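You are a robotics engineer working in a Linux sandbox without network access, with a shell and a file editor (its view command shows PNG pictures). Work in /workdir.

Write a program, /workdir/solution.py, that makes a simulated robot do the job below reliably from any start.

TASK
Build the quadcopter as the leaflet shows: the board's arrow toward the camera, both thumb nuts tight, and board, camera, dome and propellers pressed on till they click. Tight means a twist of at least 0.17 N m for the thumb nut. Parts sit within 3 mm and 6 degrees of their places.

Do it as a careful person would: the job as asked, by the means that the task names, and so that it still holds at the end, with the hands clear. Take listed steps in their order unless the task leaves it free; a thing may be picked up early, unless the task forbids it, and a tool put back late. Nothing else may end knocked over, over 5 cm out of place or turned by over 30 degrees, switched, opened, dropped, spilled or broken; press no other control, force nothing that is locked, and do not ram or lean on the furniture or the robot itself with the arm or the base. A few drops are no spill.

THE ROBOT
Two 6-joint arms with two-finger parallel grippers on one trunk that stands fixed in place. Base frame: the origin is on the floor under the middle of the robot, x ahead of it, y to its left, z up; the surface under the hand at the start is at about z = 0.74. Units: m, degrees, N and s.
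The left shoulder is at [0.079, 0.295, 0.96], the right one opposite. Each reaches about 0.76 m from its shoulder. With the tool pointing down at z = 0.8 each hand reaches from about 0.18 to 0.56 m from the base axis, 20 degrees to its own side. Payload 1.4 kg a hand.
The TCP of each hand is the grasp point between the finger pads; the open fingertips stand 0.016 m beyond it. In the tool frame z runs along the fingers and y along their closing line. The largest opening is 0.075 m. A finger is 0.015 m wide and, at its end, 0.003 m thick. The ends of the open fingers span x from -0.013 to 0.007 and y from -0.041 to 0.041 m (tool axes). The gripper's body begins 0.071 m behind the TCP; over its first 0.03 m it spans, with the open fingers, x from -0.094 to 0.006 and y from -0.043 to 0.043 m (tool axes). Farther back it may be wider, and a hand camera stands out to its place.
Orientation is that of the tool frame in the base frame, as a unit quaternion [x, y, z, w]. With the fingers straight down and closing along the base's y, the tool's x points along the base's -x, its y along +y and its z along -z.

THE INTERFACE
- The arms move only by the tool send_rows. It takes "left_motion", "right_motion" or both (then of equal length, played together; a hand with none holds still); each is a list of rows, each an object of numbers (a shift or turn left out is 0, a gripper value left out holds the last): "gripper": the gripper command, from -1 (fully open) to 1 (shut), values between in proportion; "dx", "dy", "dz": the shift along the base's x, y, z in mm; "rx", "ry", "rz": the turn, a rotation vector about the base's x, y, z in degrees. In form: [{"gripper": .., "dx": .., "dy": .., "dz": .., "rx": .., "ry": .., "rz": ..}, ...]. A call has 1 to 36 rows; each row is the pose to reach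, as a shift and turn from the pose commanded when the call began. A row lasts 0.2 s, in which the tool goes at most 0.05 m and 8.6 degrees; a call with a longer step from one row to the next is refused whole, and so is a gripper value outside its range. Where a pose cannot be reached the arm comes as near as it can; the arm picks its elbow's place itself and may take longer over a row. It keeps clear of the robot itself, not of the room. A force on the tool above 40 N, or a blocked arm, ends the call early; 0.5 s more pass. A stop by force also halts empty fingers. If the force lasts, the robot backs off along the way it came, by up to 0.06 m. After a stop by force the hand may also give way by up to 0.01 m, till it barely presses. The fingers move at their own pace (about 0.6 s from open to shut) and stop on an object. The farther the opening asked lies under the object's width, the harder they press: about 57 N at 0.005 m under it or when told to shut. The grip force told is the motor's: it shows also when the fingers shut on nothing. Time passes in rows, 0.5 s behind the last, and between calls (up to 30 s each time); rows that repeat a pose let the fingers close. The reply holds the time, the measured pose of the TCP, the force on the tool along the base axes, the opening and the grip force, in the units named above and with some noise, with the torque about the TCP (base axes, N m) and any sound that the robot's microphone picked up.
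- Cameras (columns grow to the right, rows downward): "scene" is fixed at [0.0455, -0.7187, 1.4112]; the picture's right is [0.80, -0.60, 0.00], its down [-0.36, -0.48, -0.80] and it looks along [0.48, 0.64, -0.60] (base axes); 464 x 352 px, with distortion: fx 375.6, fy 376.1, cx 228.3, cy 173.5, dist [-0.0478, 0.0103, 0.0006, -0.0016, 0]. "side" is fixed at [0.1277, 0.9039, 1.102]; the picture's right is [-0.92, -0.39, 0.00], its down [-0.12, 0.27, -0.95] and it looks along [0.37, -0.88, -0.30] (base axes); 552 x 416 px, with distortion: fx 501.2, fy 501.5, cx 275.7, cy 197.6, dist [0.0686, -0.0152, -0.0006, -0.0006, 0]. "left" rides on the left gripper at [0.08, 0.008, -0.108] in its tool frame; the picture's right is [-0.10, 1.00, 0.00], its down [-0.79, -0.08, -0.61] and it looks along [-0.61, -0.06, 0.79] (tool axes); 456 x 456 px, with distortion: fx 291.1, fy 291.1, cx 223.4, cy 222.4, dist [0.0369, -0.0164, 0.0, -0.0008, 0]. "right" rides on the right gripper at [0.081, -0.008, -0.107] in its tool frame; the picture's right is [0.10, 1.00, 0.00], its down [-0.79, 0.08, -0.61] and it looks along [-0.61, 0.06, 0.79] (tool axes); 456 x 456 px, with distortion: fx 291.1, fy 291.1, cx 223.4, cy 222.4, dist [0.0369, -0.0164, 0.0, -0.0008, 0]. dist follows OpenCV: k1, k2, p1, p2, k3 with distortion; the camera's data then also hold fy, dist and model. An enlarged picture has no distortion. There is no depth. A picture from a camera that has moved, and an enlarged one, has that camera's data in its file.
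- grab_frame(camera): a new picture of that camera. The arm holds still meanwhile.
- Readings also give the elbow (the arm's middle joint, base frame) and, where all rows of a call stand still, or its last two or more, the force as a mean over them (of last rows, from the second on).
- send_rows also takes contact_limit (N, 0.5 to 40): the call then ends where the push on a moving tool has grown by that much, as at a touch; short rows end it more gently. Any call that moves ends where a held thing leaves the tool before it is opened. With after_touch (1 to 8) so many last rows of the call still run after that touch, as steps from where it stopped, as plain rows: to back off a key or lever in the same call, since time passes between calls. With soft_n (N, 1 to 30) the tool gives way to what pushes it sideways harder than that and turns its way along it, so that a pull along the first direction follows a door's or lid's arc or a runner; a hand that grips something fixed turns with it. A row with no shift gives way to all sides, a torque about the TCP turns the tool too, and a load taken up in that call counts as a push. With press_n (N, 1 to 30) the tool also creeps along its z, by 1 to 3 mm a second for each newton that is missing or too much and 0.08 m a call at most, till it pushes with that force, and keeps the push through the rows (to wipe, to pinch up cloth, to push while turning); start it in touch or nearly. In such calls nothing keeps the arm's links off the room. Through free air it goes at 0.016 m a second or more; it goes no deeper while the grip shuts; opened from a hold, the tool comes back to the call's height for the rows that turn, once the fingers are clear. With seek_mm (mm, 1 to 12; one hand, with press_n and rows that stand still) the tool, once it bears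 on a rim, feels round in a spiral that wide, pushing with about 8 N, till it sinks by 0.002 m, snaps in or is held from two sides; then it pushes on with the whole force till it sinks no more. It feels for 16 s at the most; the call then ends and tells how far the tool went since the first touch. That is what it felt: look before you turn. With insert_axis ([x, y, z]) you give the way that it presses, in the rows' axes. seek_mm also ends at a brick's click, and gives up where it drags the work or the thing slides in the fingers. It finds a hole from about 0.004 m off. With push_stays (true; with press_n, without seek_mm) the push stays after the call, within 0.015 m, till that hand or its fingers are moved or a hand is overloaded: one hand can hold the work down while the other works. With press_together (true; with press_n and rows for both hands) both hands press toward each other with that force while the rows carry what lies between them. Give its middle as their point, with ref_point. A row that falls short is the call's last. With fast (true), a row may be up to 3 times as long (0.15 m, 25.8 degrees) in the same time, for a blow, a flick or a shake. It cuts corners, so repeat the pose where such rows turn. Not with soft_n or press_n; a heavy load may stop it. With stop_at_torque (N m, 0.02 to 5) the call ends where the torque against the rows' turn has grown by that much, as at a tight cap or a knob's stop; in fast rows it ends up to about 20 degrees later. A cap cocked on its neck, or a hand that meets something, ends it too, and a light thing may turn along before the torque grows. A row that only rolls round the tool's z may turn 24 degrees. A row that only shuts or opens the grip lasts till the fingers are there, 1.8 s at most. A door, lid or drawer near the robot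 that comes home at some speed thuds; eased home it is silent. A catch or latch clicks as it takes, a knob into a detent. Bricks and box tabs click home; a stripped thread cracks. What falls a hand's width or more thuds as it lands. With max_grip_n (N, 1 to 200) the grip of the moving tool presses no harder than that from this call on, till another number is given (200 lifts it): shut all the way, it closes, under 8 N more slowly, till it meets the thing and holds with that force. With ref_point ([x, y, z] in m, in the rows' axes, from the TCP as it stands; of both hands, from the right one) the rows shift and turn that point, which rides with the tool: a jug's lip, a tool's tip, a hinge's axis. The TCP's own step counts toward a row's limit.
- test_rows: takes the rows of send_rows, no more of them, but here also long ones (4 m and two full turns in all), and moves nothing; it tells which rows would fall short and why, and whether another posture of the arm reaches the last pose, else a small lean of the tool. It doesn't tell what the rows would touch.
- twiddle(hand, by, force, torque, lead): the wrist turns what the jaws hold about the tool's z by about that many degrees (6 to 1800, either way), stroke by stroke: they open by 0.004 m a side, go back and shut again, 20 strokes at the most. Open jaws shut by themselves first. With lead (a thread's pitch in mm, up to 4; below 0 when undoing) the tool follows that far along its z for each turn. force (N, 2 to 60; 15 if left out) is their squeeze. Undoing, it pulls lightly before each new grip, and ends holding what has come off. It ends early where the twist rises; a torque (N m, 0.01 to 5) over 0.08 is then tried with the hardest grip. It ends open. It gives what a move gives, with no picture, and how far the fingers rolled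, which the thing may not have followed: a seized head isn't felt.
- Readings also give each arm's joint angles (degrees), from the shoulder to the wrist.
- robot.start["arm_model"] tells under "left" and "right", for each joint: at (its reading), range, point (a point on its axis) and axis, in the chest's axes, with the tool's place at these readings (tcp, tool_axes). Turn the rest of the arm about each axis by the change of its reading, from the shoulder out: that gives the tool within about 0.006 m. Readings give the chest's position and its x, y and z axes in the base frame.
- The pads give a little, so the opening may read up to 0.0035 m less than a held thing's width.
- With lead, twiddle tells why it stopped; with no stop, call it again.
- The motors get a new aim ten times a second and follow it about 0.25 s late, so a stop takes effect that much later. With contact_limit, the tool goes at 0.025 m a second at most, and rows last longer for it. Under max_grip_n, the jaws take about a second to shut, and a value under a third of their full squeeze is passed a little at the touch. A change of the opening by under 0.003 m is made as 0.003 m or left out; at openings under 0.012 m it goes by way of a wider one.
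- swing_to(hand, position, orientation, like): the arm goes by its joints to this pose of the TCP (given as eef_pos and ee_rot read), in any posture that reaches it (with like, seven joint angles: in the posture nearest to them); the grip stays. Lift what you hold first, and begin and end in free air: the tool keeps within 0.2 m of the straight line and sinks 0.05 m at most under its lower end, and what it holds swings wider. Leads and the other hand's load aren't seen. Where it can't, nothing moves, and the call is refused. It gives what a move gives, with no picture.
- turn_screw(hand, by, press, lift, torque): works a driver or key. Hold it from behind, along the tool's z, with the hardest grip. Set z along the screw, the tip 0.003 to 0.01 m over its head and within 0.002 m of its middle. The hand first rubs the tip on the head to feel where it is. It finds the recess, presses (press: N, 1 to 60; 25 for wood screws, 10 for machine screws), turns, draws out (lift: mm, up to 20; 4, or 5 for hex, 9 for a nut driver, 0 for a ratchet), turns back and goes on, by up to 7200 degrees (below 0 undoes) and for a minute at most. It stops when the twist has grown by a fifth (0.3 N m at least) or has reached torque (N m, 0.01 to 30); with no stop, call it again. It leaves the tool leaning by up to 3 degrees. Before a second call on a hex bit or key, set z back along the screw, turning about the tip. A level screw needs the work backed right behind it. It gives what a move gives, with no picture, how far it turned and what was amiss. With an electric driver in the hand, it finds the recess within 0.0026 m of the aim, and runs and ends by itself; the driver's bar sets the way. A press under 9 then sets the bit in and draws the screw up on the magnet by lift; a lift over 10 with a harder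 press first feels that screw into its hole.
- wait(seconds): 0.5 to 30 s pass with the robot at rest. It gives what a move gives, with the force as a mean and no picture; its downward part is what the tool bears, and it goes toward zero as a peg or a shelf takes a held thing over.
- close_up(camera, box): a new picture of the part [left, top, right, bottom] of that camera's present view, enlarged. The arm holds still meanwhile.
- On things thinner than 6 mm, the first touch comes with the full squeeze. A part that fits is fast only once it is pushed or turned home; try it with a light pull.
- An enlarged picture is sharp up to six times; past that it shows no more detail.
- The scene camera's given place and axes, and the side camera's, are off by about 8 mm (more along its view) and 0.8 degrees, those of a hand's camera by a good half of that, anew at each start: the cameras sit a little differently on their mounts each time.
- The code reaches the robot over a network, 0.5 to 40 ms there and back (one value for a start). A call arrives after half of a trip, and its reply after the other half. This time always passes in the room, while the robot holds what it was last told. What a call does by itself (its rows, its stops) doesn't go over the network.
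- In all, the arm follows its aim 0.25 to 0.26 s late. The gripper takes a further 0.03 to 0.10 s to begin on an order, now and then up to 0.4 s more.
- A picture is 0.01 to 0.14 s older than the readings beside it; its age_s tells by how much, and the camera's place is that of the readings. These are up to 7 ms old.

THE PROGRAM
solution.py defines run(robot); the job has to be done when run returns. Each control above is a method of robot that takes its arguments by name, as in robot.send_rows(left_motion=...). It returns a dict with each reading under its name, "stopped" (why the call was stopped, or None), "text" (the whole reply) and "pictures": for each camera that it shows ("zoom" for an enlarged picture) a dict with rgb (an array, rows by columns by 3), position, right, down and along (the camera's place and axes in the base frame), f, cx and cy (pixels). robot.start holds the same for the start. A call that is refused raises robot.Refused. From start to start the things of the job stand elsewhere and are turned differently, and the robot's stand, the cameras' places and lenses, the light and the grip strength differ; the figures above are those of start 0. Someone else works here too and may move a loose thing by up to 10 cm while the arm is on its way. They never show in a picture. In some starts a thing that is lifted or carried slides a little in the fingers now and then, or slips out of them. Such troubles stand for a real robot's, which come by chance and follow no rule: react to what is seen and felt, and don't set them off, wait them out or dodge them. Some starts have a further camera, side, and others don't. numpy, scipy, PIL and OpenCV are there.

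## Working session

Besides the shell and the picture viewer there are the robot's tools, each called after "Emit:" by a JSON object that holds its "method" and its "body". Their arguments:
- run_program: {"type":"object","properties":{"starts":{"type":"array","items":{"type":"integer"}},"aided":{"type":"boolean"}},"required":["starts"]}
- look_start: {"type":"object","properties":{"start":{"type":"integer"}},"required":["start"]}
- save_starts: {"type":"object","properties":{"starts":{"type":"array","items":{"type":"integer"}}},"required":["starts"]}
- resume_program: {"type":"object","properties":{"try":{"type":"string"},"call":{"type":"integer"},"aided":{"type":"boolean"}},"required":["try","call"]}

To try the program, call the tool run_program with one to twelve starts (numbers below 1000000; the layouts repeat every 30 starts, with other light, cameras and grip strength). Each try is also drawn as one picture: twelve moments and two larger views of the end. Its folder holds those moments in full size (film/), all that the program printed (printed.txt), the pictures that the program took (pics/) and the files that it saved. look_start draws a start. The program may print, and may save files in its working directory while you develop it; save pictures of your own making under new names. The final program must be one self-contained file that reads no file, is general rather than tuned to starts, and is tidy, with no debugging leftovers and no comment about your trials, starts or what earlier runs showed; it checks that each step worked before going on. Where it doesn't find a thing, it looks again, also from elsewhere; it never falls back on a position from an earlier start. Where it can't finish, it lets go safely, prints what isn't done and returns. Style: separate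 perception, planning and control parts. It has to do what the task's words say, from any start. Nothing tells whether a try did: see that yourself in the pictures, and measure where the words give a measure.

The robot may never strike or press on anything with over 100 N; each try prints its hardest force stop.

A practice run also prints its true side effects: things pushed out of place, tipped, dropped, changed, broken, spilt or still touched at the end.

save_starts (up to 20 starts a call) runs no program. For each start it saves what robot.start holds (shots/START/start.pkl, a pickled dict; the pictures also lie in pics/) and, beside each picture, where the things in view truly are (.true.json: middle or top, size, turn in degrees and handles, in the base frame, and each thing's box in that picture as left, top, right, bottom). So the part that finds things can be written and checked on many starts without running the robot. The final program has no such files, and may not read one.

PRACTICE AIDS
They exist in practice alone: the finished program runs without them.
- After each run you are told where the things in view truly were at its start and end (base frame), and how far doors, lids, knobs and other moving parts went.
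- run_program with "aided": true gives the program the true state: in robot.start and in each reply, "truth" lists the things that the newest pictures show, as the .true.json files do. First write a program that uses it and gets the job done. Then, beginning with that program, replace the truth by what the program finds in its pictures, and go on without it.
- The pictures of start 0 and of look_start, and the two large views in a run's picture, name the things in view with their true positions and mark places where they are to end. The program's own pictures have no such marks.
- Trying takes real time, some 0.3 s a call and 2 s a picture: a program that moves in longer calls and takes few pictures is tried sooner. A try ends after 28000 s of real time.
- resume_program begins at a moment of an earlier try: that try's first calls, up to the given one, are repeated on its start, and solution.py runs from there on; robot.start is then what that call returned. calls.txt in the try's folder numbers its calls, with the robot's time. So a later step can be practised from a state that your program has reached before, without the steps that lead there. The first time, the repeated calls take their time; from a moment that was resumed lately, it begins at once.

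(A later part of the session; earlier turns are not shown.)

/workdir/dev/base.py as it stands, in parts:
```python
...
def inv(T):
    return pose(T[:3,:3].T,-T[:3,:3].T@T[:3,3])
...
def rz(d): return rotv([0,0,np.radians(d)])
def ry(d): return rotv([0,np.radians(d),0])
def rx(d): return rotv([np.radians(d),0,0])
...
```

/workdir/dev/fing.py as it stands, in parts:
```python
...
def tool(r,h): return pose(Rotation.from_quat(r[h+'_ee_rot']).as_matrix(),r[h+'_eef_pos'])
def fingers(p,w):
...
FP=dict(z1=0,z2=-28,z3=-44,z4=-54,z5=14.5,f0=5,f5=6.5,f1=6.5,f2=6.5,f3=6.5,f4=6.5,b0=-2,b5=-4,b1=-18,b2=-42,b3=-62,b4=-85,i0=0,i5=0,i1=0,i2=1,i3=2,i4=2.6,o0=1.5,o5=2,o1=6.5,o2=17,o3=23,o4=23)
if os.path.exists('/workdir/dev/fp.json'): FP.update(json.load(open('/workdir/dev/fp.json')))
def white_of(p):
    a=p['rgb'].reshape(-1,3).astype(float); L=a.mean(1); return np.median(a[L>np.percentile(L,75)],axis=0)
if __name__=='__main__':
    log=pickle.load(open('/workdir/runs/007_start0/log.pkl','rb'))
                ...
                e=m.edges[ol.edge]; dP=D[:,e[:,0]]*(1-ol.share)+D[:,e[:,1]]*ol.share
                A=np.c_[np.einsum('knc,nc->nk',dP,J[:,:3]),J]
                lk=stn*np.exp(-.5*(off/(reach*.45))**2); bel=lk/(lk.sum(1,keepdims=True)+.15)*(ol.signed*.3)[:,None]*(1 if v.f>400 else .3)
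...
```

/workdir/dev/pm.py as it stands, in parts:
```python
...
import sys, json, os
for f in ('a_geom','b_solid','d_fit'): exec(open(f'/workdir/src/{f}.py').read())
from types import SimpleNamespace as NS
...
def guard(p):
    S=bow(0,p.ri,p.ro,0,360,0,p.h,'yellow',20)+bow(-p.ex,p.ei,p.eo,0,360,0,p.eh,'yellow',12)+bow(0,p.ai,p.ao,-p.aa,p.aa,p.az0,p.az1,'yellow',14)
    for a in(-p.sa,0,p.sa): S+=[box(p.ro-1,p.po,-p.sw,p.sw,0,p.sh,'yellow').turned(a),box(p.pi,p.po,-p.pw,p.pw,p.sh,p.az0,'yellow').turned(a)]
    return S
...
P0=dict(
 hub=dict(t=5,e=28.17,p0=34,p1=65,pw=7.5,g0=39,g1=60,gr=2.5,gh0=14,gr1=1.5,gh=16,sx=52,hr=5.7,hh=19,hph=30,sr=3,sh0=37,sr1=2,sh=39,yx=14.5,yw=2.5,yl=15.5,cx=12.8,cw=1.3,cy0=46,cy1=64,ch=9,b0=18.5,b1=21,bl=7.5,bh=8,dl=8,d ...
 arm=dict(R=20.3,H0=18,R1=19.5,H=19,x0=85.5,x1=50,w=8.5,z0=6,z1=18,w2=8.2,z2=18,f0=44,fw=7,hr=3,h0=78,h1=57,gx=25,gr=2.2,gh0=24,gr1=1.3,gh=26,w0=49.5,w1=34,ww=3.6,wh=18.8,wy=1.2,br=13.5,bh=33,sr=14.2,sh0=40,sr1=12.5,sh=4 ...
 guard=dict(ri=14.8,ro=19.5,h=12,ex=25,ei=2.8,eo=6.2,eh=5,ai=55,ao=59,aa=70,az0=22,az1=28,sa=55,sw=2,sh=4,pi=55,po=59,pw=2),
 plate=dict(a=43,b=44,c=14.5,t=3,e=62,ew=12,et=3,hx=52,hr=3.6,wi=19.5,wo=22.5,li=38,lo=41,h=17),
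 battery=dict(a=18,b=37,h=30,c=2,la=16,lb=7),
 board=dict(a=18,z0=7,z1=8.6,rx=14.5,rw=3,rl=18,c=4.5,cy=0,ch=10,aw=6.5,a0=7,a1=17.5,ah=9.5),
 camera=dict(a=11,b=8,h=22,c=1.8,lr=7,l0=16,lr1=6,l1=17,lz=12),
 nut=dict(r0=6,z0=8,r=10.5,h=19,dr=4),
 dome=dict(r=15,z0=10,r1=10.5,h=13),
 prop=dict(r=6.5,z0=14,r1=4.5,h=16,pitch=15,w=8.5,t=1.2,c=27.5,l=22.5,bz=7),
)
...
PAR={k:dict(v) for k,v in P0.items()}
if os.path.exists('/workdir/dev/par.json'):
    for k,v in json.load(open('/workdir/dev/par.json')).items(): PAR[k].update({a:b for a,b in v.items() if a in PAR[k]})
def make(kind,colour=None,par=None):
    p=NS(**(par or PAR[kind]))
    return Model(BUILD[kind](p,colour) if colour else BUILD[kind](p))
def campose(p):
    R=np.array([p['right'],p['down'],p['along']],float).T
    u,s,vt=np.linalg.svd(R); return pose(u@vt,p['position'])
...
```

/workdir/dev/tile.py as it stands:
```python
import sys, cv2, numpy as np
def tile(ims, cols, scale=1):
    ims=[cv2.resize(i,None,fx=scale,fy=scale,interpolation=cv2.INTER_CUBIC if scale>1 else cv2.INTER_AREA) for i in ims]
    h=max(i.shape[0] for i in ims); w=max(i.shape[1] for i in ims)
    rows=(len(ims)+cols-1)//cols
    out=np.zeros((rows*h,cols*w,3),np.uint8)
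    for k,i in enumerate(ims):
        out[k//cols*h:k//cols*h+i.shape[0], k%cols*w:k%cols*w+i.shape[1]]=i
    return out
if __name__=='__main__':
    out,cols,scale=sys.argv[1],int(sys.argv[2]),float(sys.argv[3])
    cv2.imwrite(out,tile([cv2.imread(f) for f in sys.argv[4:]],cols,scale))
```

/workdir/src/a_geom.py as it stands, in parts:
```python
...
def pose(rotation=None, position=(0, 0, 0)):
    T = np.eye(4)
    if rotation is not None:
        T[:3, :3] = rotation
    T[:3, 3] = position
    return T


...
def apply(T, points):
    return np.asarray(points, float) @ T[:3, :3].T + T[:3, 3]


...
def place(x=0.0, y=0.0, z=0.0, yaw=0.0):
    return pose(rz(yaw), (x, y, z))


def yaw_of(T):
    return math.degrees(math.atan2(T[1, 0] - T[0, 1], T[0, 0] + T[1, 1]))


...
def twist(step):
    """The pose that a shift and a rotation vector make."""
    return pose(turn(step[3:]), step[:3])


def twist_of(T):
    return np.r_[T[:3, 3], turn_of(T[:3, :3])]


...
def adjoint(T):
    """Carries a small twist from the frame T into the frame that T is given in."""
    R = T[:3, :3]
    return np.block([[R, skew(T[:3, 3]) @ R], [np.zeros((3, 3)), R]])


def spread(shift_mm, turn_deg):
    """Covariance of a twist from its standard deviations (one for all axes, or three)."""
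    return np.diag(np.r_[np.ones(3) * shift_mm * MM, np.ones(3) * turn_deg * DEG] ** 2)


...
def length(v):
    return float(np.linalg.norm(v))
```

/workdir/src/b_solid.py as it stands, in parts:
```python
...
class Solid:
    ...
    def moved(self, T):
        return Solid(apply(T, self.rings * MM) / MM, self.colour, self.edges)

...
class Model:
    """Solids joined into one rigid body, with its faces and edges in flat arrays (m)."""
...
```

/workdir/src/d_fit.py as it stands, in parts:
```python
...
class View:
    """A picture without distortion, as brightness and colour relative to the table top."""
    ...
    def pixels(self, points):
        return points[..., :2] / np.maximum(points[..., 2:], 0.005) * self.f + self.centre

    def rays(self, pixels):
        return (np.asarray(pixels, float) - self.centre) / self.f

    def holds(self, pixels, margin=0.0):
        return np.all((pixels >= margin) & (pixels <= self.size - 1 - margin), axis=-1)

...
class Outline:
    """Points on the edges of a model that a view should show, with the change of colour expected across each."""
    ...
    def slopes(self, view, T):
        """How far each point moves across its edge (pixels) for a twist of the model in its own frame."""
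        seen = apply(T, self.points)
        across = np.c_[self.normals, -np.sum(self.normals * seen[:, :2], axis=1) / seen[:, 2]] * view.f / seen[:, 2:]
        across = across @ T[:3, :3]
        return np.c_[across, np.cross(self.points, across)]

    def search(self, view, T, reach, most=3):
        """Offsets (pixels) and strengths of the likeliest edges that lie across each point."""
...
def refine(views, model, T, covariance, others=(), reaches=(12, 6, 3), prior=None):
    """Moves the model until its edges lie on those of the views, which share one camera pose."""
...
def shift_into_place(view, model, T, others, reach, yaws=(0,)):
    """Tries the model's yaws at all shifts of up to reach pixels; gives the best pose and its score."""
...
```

View /workdir/v/a.png

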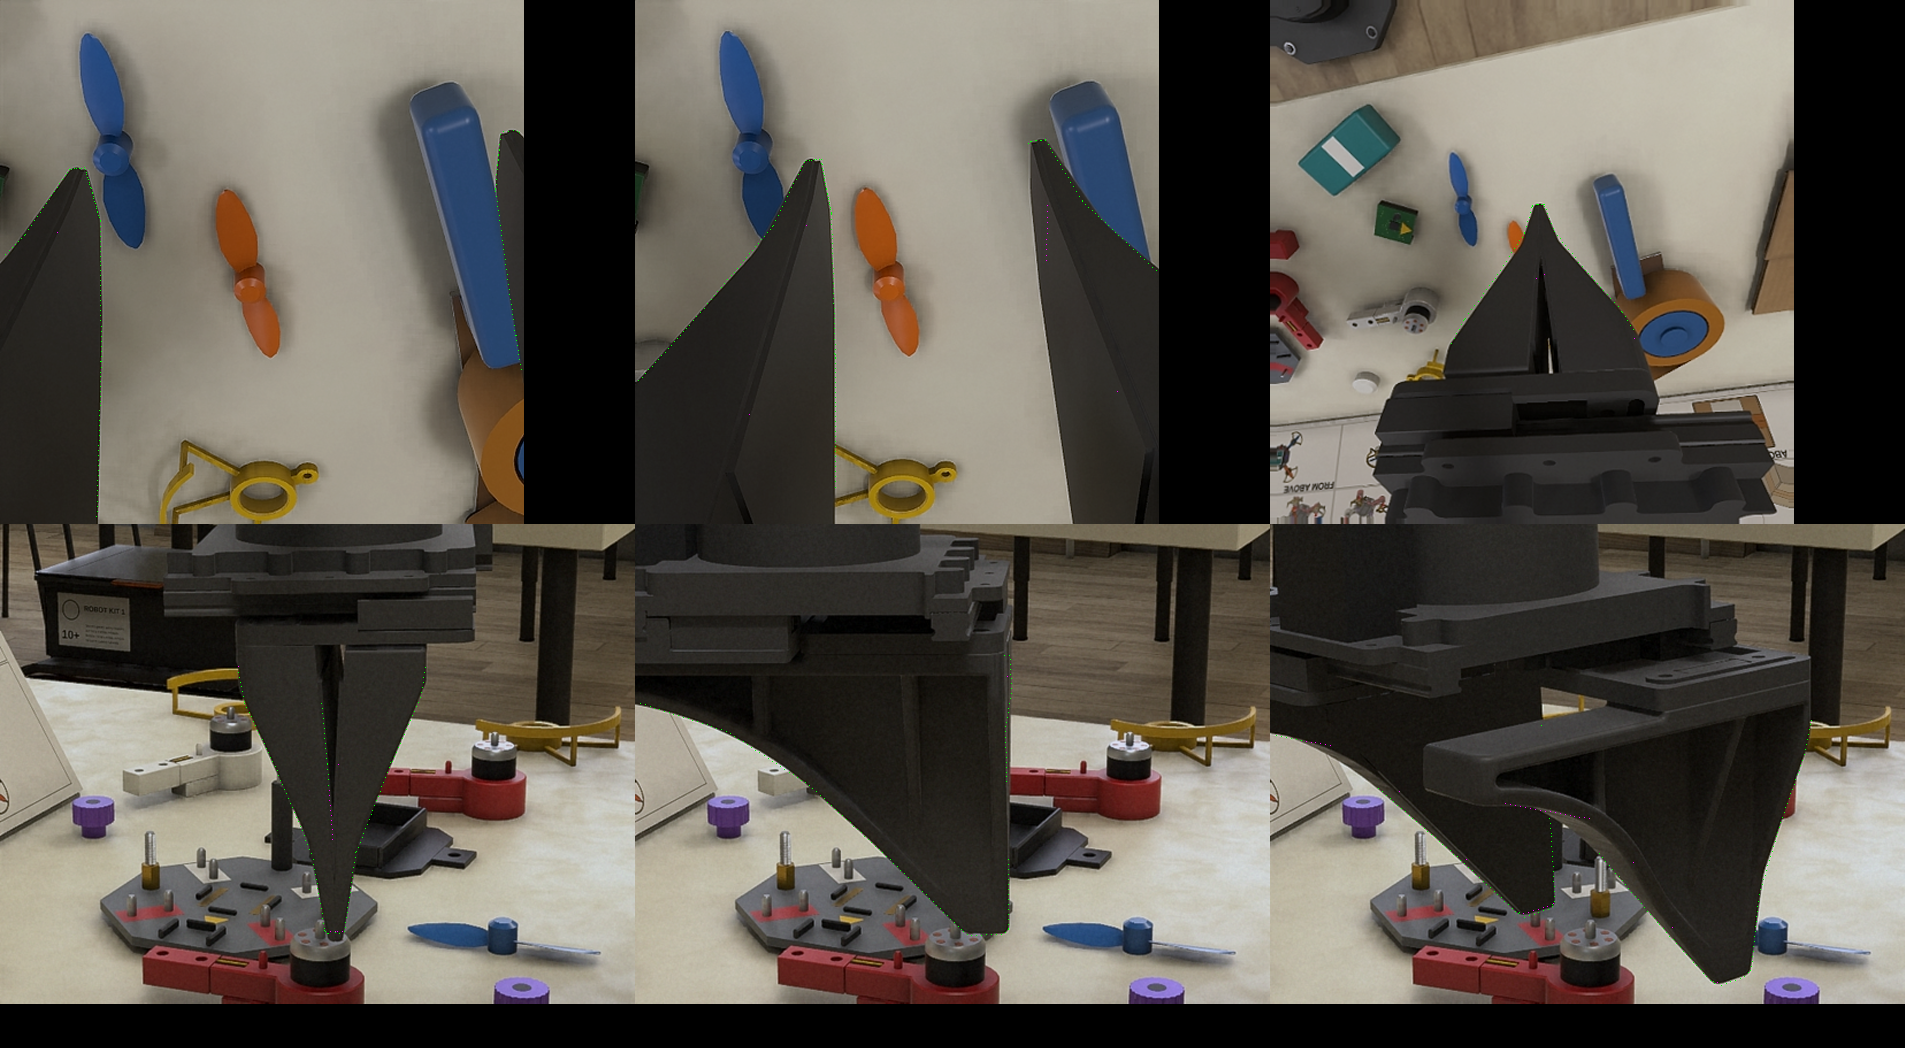

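```bash
cd /workdir; cat > src/e_kin.py <<'E'
# ======================================================================================
# Planning: the arms' reach
# ======================================================================================

HANDS = ('left', 'right')
TABLE = 0.74
DOWN = np.diag([-1.0, 1.0, -1.0])


class Linkage:
    """One arm as yaw, shoulder, elbow, wrist pitch, wrist lean and roll, all in degrees."""

    def __init__(self, model, chest):
        points, tcp = np.array(model['point']) + chest, np.array(model['tcp']) + chest
        axes, at = np.array(model['tool_axes']), model['at']
        self.foot = np.r_[points[0, :2], points[1, 2]]
        self.inset = length(points[1, :2] - points[0, :2])
        self.upper, self.fore = length(points[3] - points[1]), length(points[4] - points[3])
        self.crook = at[1] + at[3] - math.degrees(math.acos((points[4, 2] - points[3, 2]) / self.fore))
        self.neck = length(np.cross(points[5] - points[4], model['axis'][5]))
        wrist = points[5] + np.dot(points[4] - points[5], model['axis'][5]) * np.array(model['axis'][5])
        self.wrist = axes @ (wrist - tcp) * (1, 0, 1)
        self.side = np.sign(model['axis'][0][2])

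    def angles(self, readings):
        """The robot's seven joint readings in this class's terms."""
        q = readings
        return np.array([self.side * q[0], q[1], q[3], q[4], self.side * (q[5] - 90), self.side * q[6]])

    def frames(self, q):
        """The pose of the TCP, and a point and the axis of each joint."""
        R = rz(q[0])
        p = self.foot + R[:, 0] * self.inset
        joints = [(self.foot, R[:, 2])]
        for angle, link in ((q[1], self.upper), (q[1] + q[2] - self.crook, self.fore), (q[1] + q[2] + q[3], self.neck)):
            joints.append((p, R[:, 1]))
            p = p + (R @ ry(angle))[:, 2] * link
        R = R @ ry(q[1] + q[2] + q[3])
        joints.append((p, R[:, 0]))
        R = R @ rx(q[4])
        joints.append((p, R[:, 2]))
        R = R @ rz(q[5])
        return pose(R, p - R @ self.wrist), joints

    def solve(self, T):
        """Joint angles for a pose of the TCP, or None beyond the arm's length."""
        wrist = T[:3, 3] + T[:3, :3] @ self.wrist - self.foot
        yaw = math.atan2(wrist[1], wrist[0])
        c, s = math.cos(yaw), math.sin(yaw)
        R = np.array([[c, s, 0], [-s, c, 0], [0, 0, 1]]) @ T[:3, :3]
        pitch = math.atan2(R[0, 2], R[2, 2]) % (2 * math.pi)
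        out = math.hypot(wrist[0], wrist[1]) - self.inset - self.neck * math.sin(pitch)
        up = wrist[2] - self.neck * math.cos(pitch)
        cosine = (out * out + up * up - self.upper ** 2 - self.fore ** 2) / (2 * self.upper * self.fore)
        if abs(cosine) >= 1:
            return None
        bend = math.acos(cosine)
        shoulder = math.atan2(out, up) - math.atan2(self.fore * math.sin(bend), self.upper + self.fore * cosine)
        elbow = bend + self.crook * DEG
        return np.degrees([yaw, shoulder, elbow, pitch - shoulder - elbow, -math.asin(np.clip(R[1, 2], -1, 1)),
                           math.atan2(R[1, 0], R[1, 1])])

    def margin(self, T):
        """Degrees left to the nearest joint limit, with a nearly straight elbow counted as one."""
        q = self.solve(T)
        if q is None:
            return -90.0
        return min(q[2] - self.crook - 12, 170 - q[2], 88 - abs(q[3]), 80 - abs(q[4]), 118 - abs(q[5]), q[1] + 30)

    def bearing(self, point):
        return math.degrees(math.atan2(point[1] - self.foot[1], point[0] - self.foot[0]))


E
cat > dev/t2.py <<'E'
import sys; sys.path.insert(0,'/workdir/dev')
from fing import *
exec(open('/workdir/src/e_kin.py').read())
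st=pickle.load(open('/workdir/shots/0/start.pkl','rb'))
L={h:Linkage(st['arm_model'][h],np.array(st['chest position'])) for h in HANDS}
print(vars(L['left']),vars(L['right']))
for e in pickle.load(open('/workdir/runs/006_start0/log.pkl','rb'))[30::3]:
    h=e['h']; q=L[h].angles(e['r'][h+'_joint angles']); T=tool(e['r'],h)
    print(h,q,(L[h].solve(T)-q).round(1),(twist_of(inv(T)@L[h].frames(q)[0])/[MM,MM,MM,DEG,DEG,DEG]).round(1))
for s in range(30):
    st=pickle.load(open(f'/workdir/shots/{s}/start.pkl','rb')); o=[]
    for h in HANDS:
        p=st['pictures'][h]; g=p['rgb'].astype(float).mean(2)[190:290]; w=white_of(p)
        d=np.abs(np.diff(g,axis=1)).max(1); n=np.std(np.diff(p['rgb'][400:440,200:260,1].astype(float),axis=1))
        o.append(f'{h} sharp {np.median(d)/w.mean():.2f} noise {n:.1f} white {w}')
    print(s,*o)
E
python3 dev/t2.py
```

```text
{'foot': array([0.0601, 0.3   , 0.9602]), 'inset': 0.019962464777677123, 'upper': 0.26402359743022974, 'fore': 0.25227197624785835, 'crook': 13.755378232445523, 'neck': 0.07397418454631122, 'wrist': array([-0.04399117, -0.        , -0.16629346]), 'side': np.float64(-1.0)} {'foot': array([ 0.0601, -0.3   ,  0.9602]), 'inset': 0.020000999975001262, 'upper': 0.26404168231550124, 'fore': 0.25230479583234244, 'crook': 13.747460787319966, 'neck': 0.07400440688804222, 'wrist': array([-0.04404044,  0.        , -0.16625482]), 'side': np.float64(1.0)}
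left [-37.8  20.9 115.1  43.8  -0.  -84.9] [-0.1 -0.   0.1 -0.  -0.  -0.1] [-0.2 -0.3 -0.3  0.   0.   0. ]
left [-27.7  44.5  75.6  50.2 -17.6 -61.3] [ 0.  -0.   0.1 -0.1  0.1  0. ] [-0.1  0.2 -0.3 -0.1 -0.1  0. ]
left [-17.   45.   74.6  50.3 -17.5 -60. ] [-0.1  0.1 -0.1  0.1 -0.  -0. ] [-0.4  0.1  0.   0.1 -0.  -0. ]
right [28.2 49.3 69.4 61.9 -0.1 83.1] [ 0.  -0.   0.1 -0.1  0.1 -0.1] [-0.1  0.2 -0.4  0.   0.1  0.1]
right [21.9 62.1 43.4 74.   0.  36.9] [-0.  -0.2  0.3 -0.2  0.   0. ] [-0.1  0.4 -0.2 -0.   0.  -0.1]
right [-7.4 52.8 61.3 65.5  0.2  0.5] [-0.   0.1  0.  -0.   0.  -0. ] [-0.1  0.1 -0.5 -0.  -0.  -0. ]
right [-11.4  34.3  93.9  51.6  -0.1 -83.6] [ 0.  -0.   0.  -0.1  0.1  0. ] [-0.2  0.5  0.1 -0.1 -0.1 -0. ]
0 left sharp 0.57 noise 2.7 white [212. 198. 161.] right sharp 0.31 noise 1.6 white [219. 197. 165.]
1 left sharp 0.51 noise 1.7 white [225. 203. 163.] right sharp 0.46 noise 3.4 white [243. 199. 150.]
2 left sharp 0.32 noise 1.6 white [187. 163. 123.] right sharp 0.42 noise 1.3 white [202. 178. 142.]
3 left sharp 0.42 noise 1.9 white [191. 167. 129.] right sharp 0.56 noise 2.6 white [205. 183. 144.]
4 left sharp 0.57 noise 3.0 white [201. 182. 147.] right sharp 0.32 noise 2.1 white [187. 165. 130.]
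5 left sharp 0.60 noise 2.3 white [218. 198. 160.] right sharp 0.49 noise 2.5 white [232. 211. 169.]
6 left sharp 0.50 noise 1.4 white [174. 157. 129.] right sharp 0.44 noise 2.5 white [176. 159. 133.]
7 left sharp 0.30 noise 1.4 white [191. 189. 154.] right sharp 0.51 noise 2.2 white [198. 178. 137.]
8 left sharp 0.29 noise 2.4 white [200. 179. 144.] right sharp 0.39 noise 1.6 white [176. 148. 110.]
9 left sharp 0.43 noise 6.1 white [183. 162. 128.] right sharp 0.46 noise 2.4 white [198. 167. 128.]
10 left sharp 0.35 noise 2.0 white [255. 253. 209.] right sharp 0.53 noise 2.0 white [225. 203. 161.]
11 left sharp 0.49 noise 2.0 white [198. 174. 135.] right sharp 0.40 noise 1.9 white [165. 154. 127.]
12 left sharp 0.29 noise 0.9 white [168. 147. 109.] right sharp 0.55 noise 11.9 white [190. 167. 126.]
13 left sharp 0.49 noise 1.6 white [220. 200. 162.] right sharp 0.31 noise 12.3 white [215. 187. 143.]
14 left sharp 0.30 noise 2.1 white [215. 191. 156.] right sharp 0.36 noise 3.2 white [199. 183. 146.]
15 left sharp 0.56 noise 3.0 white [219. 195. 156.] right sharp 0.24 noise 1.7 white [189. 169. 137.]
16 left sharp 0.34 noise 2.1 white [197. 174. 134.] right sharp 0.36 noise 1.9 white [201. 184. 146.]
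17 left sharp 0.31 noise 1.6 white [217. 212. 174.] right sharp 0.52 noise 1.9 white [234. 210. 165.]
18 left sharp 0.55 noise 2.9 white [241. 227. 186.] right sharp 0.37 noise 1.5 white [192. 169. 133.]
19 left sharp 0.52 noise 2.0 white [212. 191. 149.] right sharp 0.53 noise 1.7 white [219. 202. 161.]
20 left sharp 0.57 noise 3.2 white [235. 205. 158.] right sharp 0.36 noise 2.3 white [228. 216. 175.]
21 left sharp 0.63 noise 2.1 white [180. 156. 119.] right sharp 0.34 noise 2.0 white [199. 175. 136.]
22 left sharp 0.54 noise 2.2 white [188. 166. 131.] right sharp 0.41 noise 1.4 white [202. 184. 143.]
23 left sharp 0.31 noise 2.4 white [196. 178. 143.] right sharp 0.42 noise 6.6 white [193. 179. 143.]
24 left sharp 0.39 noise 1.4 white [173. 155. 119.] right sharp 0.53 noise 3.3 white [192. 174. 136.]
25 left sharp 0.34 noise 1.4 white [191. 172. 132.] right sharp 0.63 noise 1.6 white [190. 169. 131.]
26 left sharp 0.39 noise 2.3 white [139. 126. 101.] right sharp 0.50 noise 1.9 white [167. 156. 126.]
27 left sharp 0.49 noise 1.4 white [207. 199. 164.] right sharp 0.49 noise 2.5 white [175. 166. 134.]
28 left sharp 0.33 noise 1.2 white [172. 156. 126.] right sharp 0.39 noise 1.9 white [205. 174. 133.]
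29 left sharp 0.49 noise 2.3 white [191. 172. 137.] right sharp 0.48 noise 2.4 white [198. 177. 139.]
```

```bash
cd /workdir; python3 dev/tile.py v/a.png 3 1.3 shots/5/pics/000_{scene,left,right}.png; python3 -c "
import pickle
for t in pickle.load(open('dev/allt.pkl','rb'))[5]: print(t['name'],t['centre'],t['yaw'])"
```

```text
quadcopter hub [0.45, -0.015, 0.773] -90.0
motor arm [0.314, -0.292, 0.765] -125.0
rotor guard [0.539, -0.169, 0.754] -147.0
motor arm [0.293, 0.314, 0.765] -8.0
rotor guard [0.59, 0.215, 0.754] 85.0
motor arm [0.375, 0.138, 0.765] -61.0
rotor guard [0.546, 0.347, 0.754] 77.0
motor arm [0.418, -0.284, 0.765] -97.0
rotor guard [0.576, -0.386, 0.754] -92.0
top plate [0.295, 0.001, 0.748] 9.0
flight battery [0.577, 0.084, 0.755] -49.0
kit propeller [0.534, -0.288, 0.748] 10.0
kit propeller [0.423, 0.352, 0.748] -73.0
kit propeller [0.302, 0.378, 0.748] -169.0
kit propeller [0.308, -0.163, 0.748] 179.0
control board [0.255, 0.216, 0.745] 9.0
```

View /workdir/v/a.png

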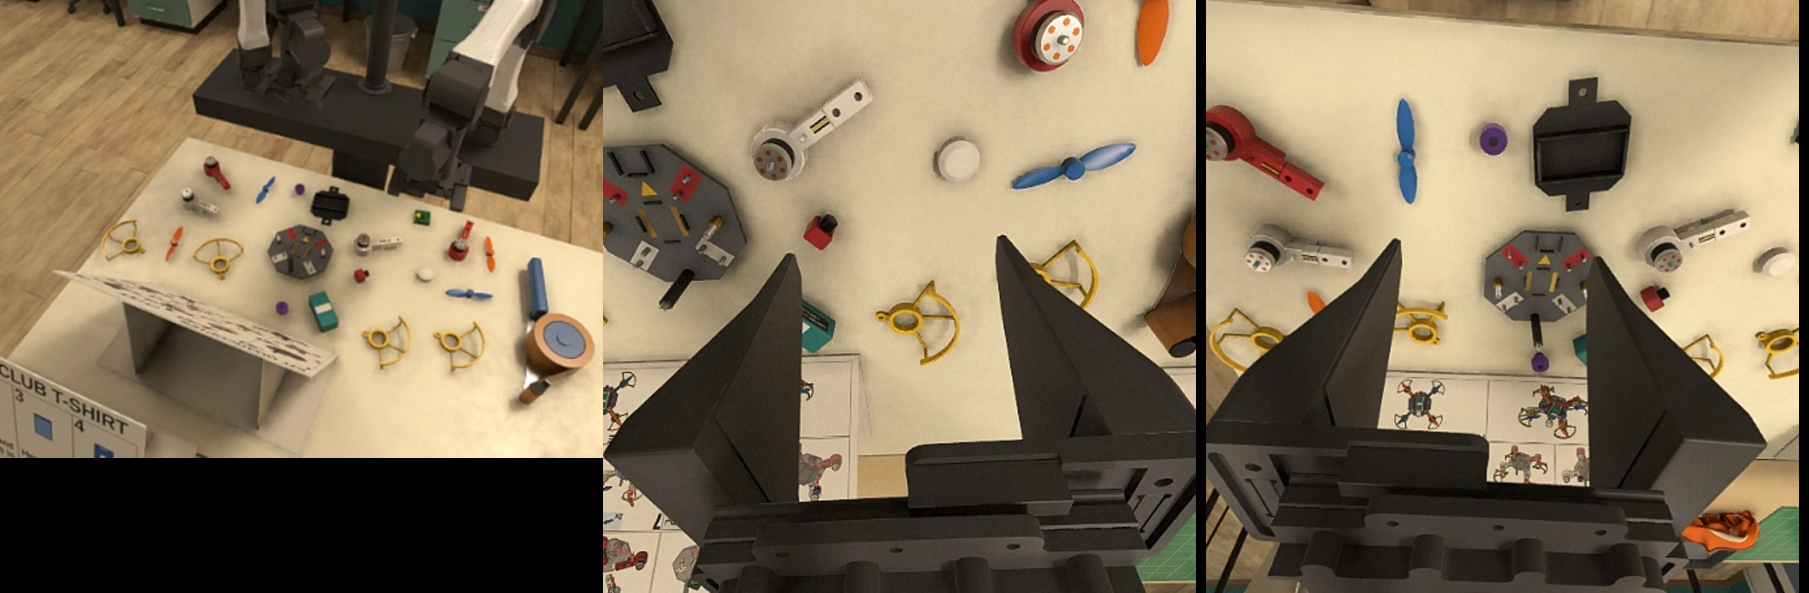

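```bash
cd /workdir; cat > dev/scene5.py <<'E'
def org(c,yaw,off=0): return place(c[0],c[1],.74,yaw)@place(off)
OBJ=[('hub',None,org((.45,-.015),-90)),('arm','red',org((.314,-.292),-125,.0325)),('arm','red',org((.293,.314),-8,.0325)),('arm','white',org((.375,.138),-61,.0325)),('arm','white',org((.418,-.284),-97,.0325)),
('guard',None,org((.539,-.169),-147,-.015)),('guard',None,org((.59,.215),85,-.015)),('guard',None,org((.546,.347),77,-.015)),('guard',None,org((.576,-.386),-92,-.015)),('plate',None,org((.295,.001),9)),('battery',None,org((.577,.084),-49)),
('prop','orange',org((.534,-.288),10)),('prop','blue',org((.423,.352),-73)),('prop','orange',org((.302,.378),-169)),('prop','blue',org((.308,-.163),179)),('board',None,org((.255,.216),9))]
E
cat > dev/t3.py <<'E'
import sys; sys.path.insert(0,'/workdir/dev')
from fing import *
exec(open('/workdir/dev/scene5.py').read())
st=pickle.load(open('/workdir/shots/5/start.pkl','rb'))
world=Model([s.moved(T) for k,c,T in OBJ for s in make(k,c).solids])
ims=[]
for h,uv in (('left',[(218,232),(355,159)]),('right',[(287,139),(333,362)])):
    p=st['pictures'][h]; v=View(p,white_of(p)); T=inv(campose(p)); g=Model(fingers(NS(**FP),75)); Tg=T@tool(st,h)
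    T,s=shift_into_place(v,world,T,[(g,Tg)],25); A=adjoint(inv(T))
    f=refine([v],world,T,A@spread(10,3)@A.T,[(g,Tg)],(12,8,5,3)); print(f.score,twist_of(f.T@campose(p))/[MM,MM,MM,DEG,DEG,DEG])
    C=inv(f.T)
    for u in uv:
        d=C[:3,:3]@np.r_[v.rays(np.array(u)/1.3),1]; print(h,C[:3,3]+d*(.75-C[2,3])/d[2])
E
python3 dev/t3.py
```

```text
0.6764276529733937 [ 9.1193633   3.51966992 -3.93983519  1.14535811 -2.14628306  0.90475749]
left [0.46742337 0.12799724 0.75      ]
left [0.40690902 0.25397895 0.75      ]
0.6717422378297975 [-11.37676421  14.91054927   3.31004752   4.25167647   0.47055527
  -2.18262662]
right [ 0.28395145 -0.08187398  0.75      ]
right [0.60201645 0.00427511 0.75      ]
```

```bash
cd /workdir; cat >> dev/scene5.py <<'E'
OBJ+=[('camera',None,org((.467,.128),-30)),('dome',None,org((.407,.254),0)),('nut',None,org((.284,-.082),0)),('nut',None,org((.602,.004),0))]
E
cat > dev/ex3.py <<'E'
import sys,pickle; sys.path.insert(0,'/workdir/dev')
src=open('/workdir/dev/fing.py').read()
E
python3 - <<'E'
import json
pm=open('/workdir/dev/pm.py').read()
pm=pm.replace("for f in ('a_geom','b_solid','d_fit'): exec(open(f'/workdir/src/{f}.py').read())","")
fg=open('/workdir/dev/fing.py').read()
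fg=fg[fg.index('import pickle'):fg.index("if __name__")]
body='''
FP.update(%r)
def run(robot):
    st=robot.start; rng=np.random.default_rng(0)
    L={h:Linkage(st['arm_model'][h],np.array(st['chest position'])) for h in HANDS}
    TC={h:inv(tool(st,h))@campose(st['pictures'][h]) for h in HANDS}
    W={h:white_of(st['pictures'][h]) for h in HANDS}
    ms=[make(k,c) for k,c,T in OBJ]
    world=Model([s.moved(T) for m,(k,c,T) in zip(ms,OBJ) for s in m.solids]); g=Model(fingers(NS(**FP),75))
    log=[]
    def goto(h,T): return robot.swing_to(hand=h,position=T[:3,3].tolist(),orientation=Rotation.from_matrix(T[:3,:3]).as_quat().tolist())
    for h in HANDS:
        o='right' if h=='left' else 'left'; s=1 if h=='left' else -1
        goto(o,pose(rz(-s*30)@DOWN,[.22,-s*.42,.95]))
        n=0
        while n<40:
            P=np.array([rng.uniform(.25,.52),s*rng.uniform(-.06,.40),rng.uniform(.835,.87) if n%%4 else rng.uniform(.9,1.)])
            b=L[h].bearing(P); roll=rng.uniform(-110,110)
            T=pose(rz(b)@ry(rng.choice([0,0,0,-15,-30]))@rz(roll)@ry(rng.choice([0,0,-15,10]))@DOWN,P)
            if L[h].margin(T)<5: continue
            try: r=goto(h,T)
            except robot.Refused as e: print(e); continue
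            n+=1
            r=robot.wait(seconds=.5); p=robot.grab_frame(camera=h)['pictures'][h]
            v=View(p,W[h]); X=inv(campose(p)); Tg=inv(TC[h])
            X,_=shift_into_place(v,world,X,[(g,Tg)],28,); A=adjoint(inv(X))
            f=refine([v],world,X,A@spread(10,3)@A.T,[(g,Tg)],(12,8,5,3))
            zs=[]; cand=[]
            for j,(m,(k,c,To)) in enumerate(zip(ms,OBJ)):
                Y=f.T@To
                if Y[2,3]<.05: continue
                a=len(Outline(v,m,Y,[(g,Tg)],2)); 
                px=v.pixels(apply(Y,m.corners)); lo,hi=px.min(0)-4,px.max(0)+4
                if a>25 and lo.min()>-15 and hi.max()<470 and a>.75*len(Outline(v,m,Y,[],2)): cand.append((Y[2,3]*(.6 if k in('hub','nut','dome','camera','battery','board','plate') else 1),j,lo,hi))
            for _,j,lo,hi in sorted(cand,key=lambda c:c[0])[:4]:
                c=(lo+hi)/2; sz=max(38,(hi-lo).max()/2)
                for cc,ss in ([(c,sz)] if sz<75 else [(c+np.array([a,b])*sz/2,sz/2+2) for a in(-1,1) for b in(-1,1)]):
                    ss=min(ss,220); cc=np.clip(cc,ss,456-ss)
                    zs.append(robot.close_up(camera=h,box=[int(x) for x in(*(cc-ss),*(cc+ss))])['pictures']['zoom'])
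            log.append(dict(h=h,r={k:v for k,v in r.items() if k!='pictures'},full=p,zooms=zs,cmd=T,X=f.T,score=f.score))
            print(h,n,round(f.score,2),len(zs))
    pickle.dump(log,open('log.pkl','wb'))
''' % json.load(open('/workdir/dev/fp.json'))
s=''.join(open(f'/workdir/src/{f}.py').read() for f in('a_geom','b_solid','d_fit','e_kin'))+pm+fg+open('/workdir/dev/scene5.py').read()+body
open('/workdir/solution.py','w').write(s)
E
```

```text
(no output)
```

Emit:
{"method": "run_program", "body": {"starts": [5], "aided": true}}

```text
start 5: the program ran to its end; ended at 229 s after 580 calls; force stops 0; side effects: none; picture: runs/008_start5/film.png
truly, at the start (base frame, m): quadcopter hub middle [0.45, -0.015, 0.773], turned -90.0 degrees; motor arm middle [0.314, -0.292, 0.765], turned -125.0 degrees; rotor guard middle [0.539, -0.169, 0.754], turned -147.0 degrees; motor arm middle [0.293, 0.314, 0.765], turned -8.0 degrees; rotor guard middle [0.59, 0.215, 0.754], turned 85.0 degrees; motor arm middle [0.375, 0.138, 0.765], turned -61.0 degrees; rotor guard middle [0.546, 0.347, 0.754], turned 77.0 degrees; motor arm middle [0.418, -0.284, 0.765], turned -97.0 degrees; rotor guard middle [0.576, -0.386, 0.754], turned -92.0 degrees; top plate middle [0.295, 0.001, 0.748], turned 9.0 degrees; flight battery middle [0.577, 0.084, 0.755], turned -49.0 degrees; kit propeller middle [0.534, -0.288, 0.748], turned 10.0 degrees; kit propeller middle [0.423, 0.352, 0.748], turned -73.0 degrees; kit propeller middle [0.302, 0.378, 0.748], turned -169.0 degrees; kit propeller middle [0.308, -0.163, 0.748], turned 179.0 degrees; control board middle [0.255, 0.216, 0.745], turned 9.0 degrees
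truly, at the end (base frame, m): quadcopter hub middle [0.45, -0.015, 0.773], turned -90.0 degrees; motor arm middle [0.314, -0.292, 0.765], turned -125.0 degrees; rotor guard middle [0.539, -0.169, 0.754], turned -147.0 degrees; motor arm middle [0.293, 0.314, 0.765], turned -8.0 degrees; rotor guard middle [0.59, 0.215, 0.754], turned 85.0 degrees; motor arm middle [0.375, 0.138, 0.765], turned -61.0 degrees; rotor guard middle [0.546, 0.347, 0.754], turned 77.0 degrees; motor arm middle [0.418, -0.284, 0.765], turned -97.0 degrees; rotor guard middle [0.576, -0.386, 0.754], turned -92.0 degrees; top plate middle [0.295, 0.001, 0.748], turned 9.0 degrees; flight battery middle [0.577, 0.084, 0.755], turned -49.0 degrees; kit propeller middle [0.534, -0.288, 0.748], turned 10.0 degrees; kit propeller middle [0.423, 0.352, 0.748], turned -73.0 degrees; kit propeller middle [0.302, 0.378, 0.748], turned -169.0 degrees; kit propeller middle [0.308, -0.163, 0.748], turned 179.0 degrees; control board middle [0.255, 0.216, 0.745], turned 9.0 degrees
left 1 0.67 7
left 2 0.57 4
left 3 0.65 7
left 4 0.58 4
left 5 0.0 0
left 6 0.6 3
left 7 0.54 7
left 8 0.55 7
left 9 0.67 4
left 10 0.65 4
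left 11 0.51 6
left 12 0.57 7
left 13 0.66 3
left 14 0.56 4
left 15 0.57 3
left 16 0.57 4
left 17 0.6 2
left 18 0.59 7
left 19 0.56 7
left 20 0.59 2
left 21 0.59 6
left 22 0.57 4
left 23 0.61 10
left 24 0.61 3
left 25 0.64 4
left 26 0.6 4
left 27 0.58 3
left 28 0.62 4
left 29 0.64 6
left 30 0.53 4
left 31 0.6 4
left 32 0.61 4
left 33 0.68 3
left 34 0.64 4
left 35 0.58 7
left 36 0.64 2
left 37 0.61 4
left 38 0.56 5
left 39 0.6 3
left 40 0.57 5
right 1 0.57 4
right 2 0.59 6
right 3 0.57 2
right 4 0.42 3
right 5 0.6 4
right 6 0.6 2
right 7 0.45 5
right 8 0.54 3
right 9 0.61 4
right 10 0.57 2
right 11 0.55 7
right 12 0.6 4
right 13 0.57 4
right 14 0.55 4
right 15 0.58 7
right 16 0.57 3
right 17 0.64 4
right 18 0.61 2
right 19 0.5 2
right 20 0.62 7
right 21 0.64 4
right 22 0.58 7
right 23 0.48 3
right 24 0.52 10
right 25 0.59 4
right 26 0.62 2
right 27 0.56 7
right 28 0.55 2
right 29 0.55 4
right 30 0.68 0
right 31 0.51 2
right 32 0.59 4
right 33 0.64 4
right 34 0.57 3
right 35 0.54 7
right 36 0.47 3
right 37 0.64 2
right 38 0.57 2
right 39 0.65 6
right 40 0.55 2
```

```bash
cd /workdir; python3 - <<'E'
s=open('dev/pm.py').read()
s=s.replace("bow(-p.ex,p.ei,p.eo,0,360,0,p.eh,'yellow',12)","bow(-p.ex,p.ei,p.eo,0,360,p.e0,p.eh,'yellow',12)")
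s=s.replace("eo=6.2,eh=5,","eo=6.2,e0=6,eh=11,").replace("sa=55","sa=60")
s=s.replace("pitch=15","pitch=-15").replace("sh0=40,sr1=12.5,sh=42","sh0=38,sr1=12.5,sh=40").replace("nh0=49.5,nr1=1.5,nh=51","nh0=47.5,nr1=1.5,nh=49").replace("l0=16,lr1=6,l1=17","l0=18,lr1=6,l1=19").replace("sh0=37,sr1=2,sh=39","sh0=36,sr1=2,sh=38")
open('dev/pm.py','w').write(s)
E
cat > dev/ba.py <<'E'
import sys; sys.path.insert(0,'/workdir/dev')
from fing import *
import time
exec(open('/workdir/dev/scene5.py').read())
log=[e for e in pickle.load(open('/workdir/runs/008_start5/log.pkl','rb')) if e['zooms']]
st=pickle.load(open('/workdir/shots/5/start.pkl','rb'))
W={h:white_of(st['pictures'][h]) for h in('left','right')}
g=Model(fingers(NS(**FP),75)); TG={}
for h in W:
    p=st['pictures'][h]; T=inv(campose(p))@tool(st,h); v=View(p,W[h]); A=adjoint(inv(T))
    T1,_=shift_into_place(v,g,T,[],18); TG[h]=refine([v],g,T1,A@spread(4,.3)@A.T,prior=T).T
O=[T.copy() for k,c,T in OBJ]; X=[e['X'] for e in log]
if os.path.exists('/workdir/dev/ba.pkl'): O,X=pickle.load(open('/workdir/dev/ba.pkl','rb'))[:2]
def views(e): return [View(p,W[e['h']]) for p in [e['full']]+e['zooms']]
if __name__=='__main__':
    if 'cam' in sys.argv:
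        j=[k for k,c,T in OBJ].index('camera'); m=make('camera'); res=[]
        for e,x in zip(log,X):
            for v in views(e)[1:]:
                if v.f>1400 and v.holds(v.pixels((x@O[j])[:3,3]),100):
                    T,s=shift_into_place(v,m,x@O[j],[],40,range(-180,180,10)); res.append((s,inv(x)@T)); print(s,yaw_of(res[-1][1]))
            if len(res)>3: break
        O[j]=place(*O[j][:3,3],yaw_of(max(res,key=lambda r:r[0])[1]))
    keys=[(k,a) for k in PAR for a in PAR[k] if (k,a) not in (('arm','dp'),)]
    n=len(keys); no=3*len(O)
    for reach in eval(sys.argv[1]):
        t0=time.time()
        ms={(k,c):make(k,c) for k,c,T in OBJ}
        D={(k,c):np.array([(make(k,c,{**PAR[k],a:PAR[k][a]+.1}).corners-m.corners)/.1 for kk,a in keys if kk==k]) for (k,c),m in ms.items()}
        N=np.zeros((n+no+6*len(log),)*2); b=np.zeros(len(N)); sc={k:[] for k in PAR}; covs=[]
        for i,(e,x) in enumerate(zip(log,X)):
            items=[(ms[k,c],x@T) for (k,c,_),T in zip(OBJ,O)]
            for v in views(e):
                inview=[]
                for j,(m,T) in enumerate(items):
                    c=apply(T,m.corners)
                    if c[:,2].min()>.03:
                        px=v.pixels(c)
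                        if (px.max(0)>0).all() and (px.min(0)<456).all(): inview.append(j)
                for j in inview:
                    m,T=items[j]; k,c,_=OBJ[j]
                    ol=Outline(v,m,T,[items[q] for q in inview if q!=j]+[(g,TG[e['h']])],spacing=5)
                    if len(ol)<5: continue
                    rr=reach if v.f>400 else max(2,reach/3)
                    J=ol.slopes(v,T); off,stn=ol.search(v,T,rr); ed=m.edges[ol.edge]
                    dP=D[k,c][:,ed[:,0]]*(1-ol.share)+D[k,c][:,ed[:,1]]*ol.share
                    A=np.c_[np.einsum('knc,nc->nk',dP,J[:,:3])*(v.f>600),J[:,[0,1,5]],J@adjoint(inv(O[j]))]
                    idx=np.r_[[q for q,kk in enumerate(keys) if kk[0]==k],n+3*j:n+3*j+3,n+no+6*i:n+no+6*i+6]
                    lk=stn*np.exp(-.5*(off/(rr*.4))**2); bel=lk/(lk.sum(1,keepdims=True)+.15)*(ol.weights*.2)[:,None]
                    N[np.ix_(idx,idx)]+=(A*bel.sum(1,keepdims=True)).T@A; b[idx]+=A.T@(bel*off).sum(1)
                    if v.f>600: sc[k].append((ol.weights@(stn*np.exp(-.5*(off/1.5)**2)).max(1),ol.weights.sum()))
            q=n+no+6*i; N[q:q+6,q:q+6]+=np.linalg.inv(spread(10,3))
        for j,(k,c,T0) in enumerate(OBJ):
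            s=np.array([.5*MM,.5*MM,.4*DEG]) if j<16 else np.array([.02,.02,.5]); s=s*(3 if k in('guard','arm') else 1)
            d=twist_of(inv(T0)@O[j])[[0,1,5]]*(j<16); q=n+3*j; N[q:q+3,q:q+3]+=np.diag(1/s**2); b[q:q+3]-=d/s**2
        for q,(k,a) in enumerate(keys): N[q,q]+=1/2; b[q]-=(PAR[k][a]-P0[k][a])/20
        d=np.linalg.solve(N,b)
        for q,(k,a) in enumerate(keys): PAR[k][a]=float(PAR[k][a]+d[q]*1.3)
        for j in range(len(O)): q=n+3*j; O[j]=O[j]@place(d[q],d[q+1],0,d[q+2]/DEG)
        for i in range(len(X)): q=n+no+6*i; X[i]=X[i]@twist(d[q:q+6]); covs.append(np.linalg.inv(N[q:q+6,q:q+6]))
        print(reach,{k:round(np.sum(v,0)[0]/np.sum(v,0)[1],2).item() for k,v in sc.items() if v},round(time.time()-t0),flush=True)
    json.dump(PAR,open('/workdir/dev/par.json','w')); pickle.dump((O,X,covs),open('/workdir/dev/ba.pkl','wb'))
    for k in PAR: print(k,' '.join(f'{a}={v:.2f}' for a,v in PAR[k].items()))
E
export OMP_NUM_THREADS=1 OPENBLAS_NUM_THREADS=1; python3 dev/ba.py "[16,16,12,12,10,8,8,6,6,5,4]" cam
```

```text
0.6657447024702801 -139.99690023499033
0.4966683838128346 -130.14766182223536
0.4664464430375533 -140.48406951140734
0.5008545150985945 -140.2814581901186
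16 {'hub': 0.21, 'arm': 0.23, 'guard': 0.3, 'plate': 0.3, 'battery': 0.34, 'board': 0.24, 'camera': 0.17, 'nut': 0.09, 'dome': 0.1, 'prop': 0.13} 11
16 {'hub': 0.35, 'arm': 0.39, 'guard': 0.48, 'plate': 0.43, 'battery': 0.53, 'board': 0.46, 'camera': 0.23, 'nut': 0.21, 'dome': 0.15, 'prop': 0.4} 11
12 {'hub': 0.44, 'arm': 0.54, 'guard': 0.6, 'plate': 0.48, 'battery': 0.65, 'board': 0.56, 'camera': 0.36, 'nut': 0.53, 'dome': 0.18, 'prop': 0.57} 11
12 {'hub': 0.55, 'arm': 0.62, 'guard': 0.68, 'plate': 0.55, 'battery': 0.69, 'board': 0.64, 'camera': 0.51, 'nut': 0.65, 'dome': 0.2, 'prop': 0.62} 10
10 {'hub': 0.63, 'arm': 0.66, 'guard': 0.73, 'plate': 0.59, 'battery': 0.72, 'board': 0.65, 'camera': 0.63, 'nut': 0.69, 'dome': 0.25, 'prop': 0.63} 10
8 {'hub': 0.7, 'arm': 0.72, 'guard': 0.78, 'plate': 0.66, 'battery': 0.79, 'board': 0.68, 'camera': 0.73, 'nut': 0.73, 'dome': 0.4, 'prop': 0.67} 10
8 {'hub': 0.72, 'arm': 0.75, 'guard': 0.8, 'plate': 0.68, 'battery': 0.8, 'board': 0.67, 'camera': 0.76, 'nut': 0.73, 'dome': 0.6, 'prop': 0.67} 10
6 {'hub': 0.73, 'arm': 0.75, 'guard': 0.77, 'plate': 0.69, 'battery': 0.8, 'board': 0.66, 'camera': 0.78, 'nut': 0.75, 'dome': 0.67, 'prop': 0.68} 10
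6 {'hub': 0.74, 'arm': 0.75, 'guard': 0.78, 'plate': 0.71, 'battery': 0.81, 'board': 0.66, 'camera': 0.79, 'nut': 0.74, 'dome': 0.69, 'prop': 0.68} 10
5 {'hub': 0.74, 'arm': 0.75, 'guard': 0.81, 'plate': 0.72, 'battery': 0.81, 'board': 0.66, 'camera': 0.8, 'nut': 0.75, 'dome': 0.69, 'prop': 0.68} 10
4 {'hub': 0.75, 'arm': 0.75, 'guard': 0.78, 'plate': 0.73, 'battery': 0.82, 'board': 0.67, 'camera': 0.8, 'nut': 0.74, 'dome': 0.69, 'prop': 0.68} 10
hub t=10.02 e=28.26 p0=33.02 p1=66.21 pw=8.08 g0=39.08 g1=59.15 gr=2.45 gh0=19.48 gr1=1.47 gh=21.02 sx=52.12 hr=5.37 hh=23.36 hph=59.77 sr=2.96 sh0=36.99 sr1=3.11 sh=38.02 yx=15.03 yw=2.57 yl=15.09 cx=13.27 cw=1.10 cy0=47.28 cy1=65.86 ch=13.11 b0=18.93 b1=21.13 bl=7.63 bh=13.79 dl=7.55 d0=45.05 d1=47.13 aw=7.13 a0=27.00 a1=40.26 my=58.15 mr=5.92 mh0=59.39 mr1=5.10 mh=60.14 nr=3.03 nh0=65.54 nr1=2.06 nh=67.08
arm R=20.39 H0=25.90 R1=20.45 H=23.72 x0=86.07 x1=52.14 w=7.93 z0=10.14 z1=23.53 w2=8.03 z2=23.09 f0=46.17 fw=3.83 hr=2.98 h0=79.16 h1=59.16 gx=27.43 gr=1.58 gh0=27.95 gr1=0.89 gh=31.41 w0=51.08 w1=36.10 ww=2.79 wh=24.40 wy=0.73 br=13.85 bh=36.75 sr=13.98 sh0=39.78 sr1=12.12 sh=43.03 dx=8.82 dr=2.26 dp=0.00 dp2=0.14 nr=2.54 nh0=49.31 nr1=1.59 nh=50.84
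guard ri=14.94 ro=19.64 h=11.86 ex=27.87 ei=2.59 eo=6.62 e0=4.90 eh=4.93 ai=56.12 ao=59.18 aa=70.03 az0=20.92 az1=27.93 sa=62.01 sw=1.88 sh=3.40 pi=56.46 po=58.92 pw=1.87
plate a=42.09 b=44.13 c=14.04 t=3.89 e=61.95 ew=11.82 et=3.76 hx=52.16 hr=3.72 wi=20.14 wo=21.76 li=38.94 lo=39.91 h=17.03
battery a=18.37 b=36.99 h=30.12 c=2.20 la=15.61 lb=7.11
board a=17.88 z0=10.75 z1=10.76 rx=15.19 rw=2.78 rl=17.86 c=4.59 cy=-0.12 ch=11.90 aw=7.03 a0=7.04 a1=17.17 ah=12.23
camera a=11.06 b=9.06 h=24.04 c=2.02 lr=7.09 l0=19.57 lr1=3.52 l1=20.86 lz=13.07
nut r0=7.45 z0=9.07 r=12.34 h=21.01 dr=4.46
dome r=17.10 z0=12.03 r1=12.07 h=16.09
prop r=7.55 z0=13.97 r1=4.54 h=16.04 pitch=-18.78 w=8.76 t=1.01 c=25.81 l=23.82 bz=4.90
```

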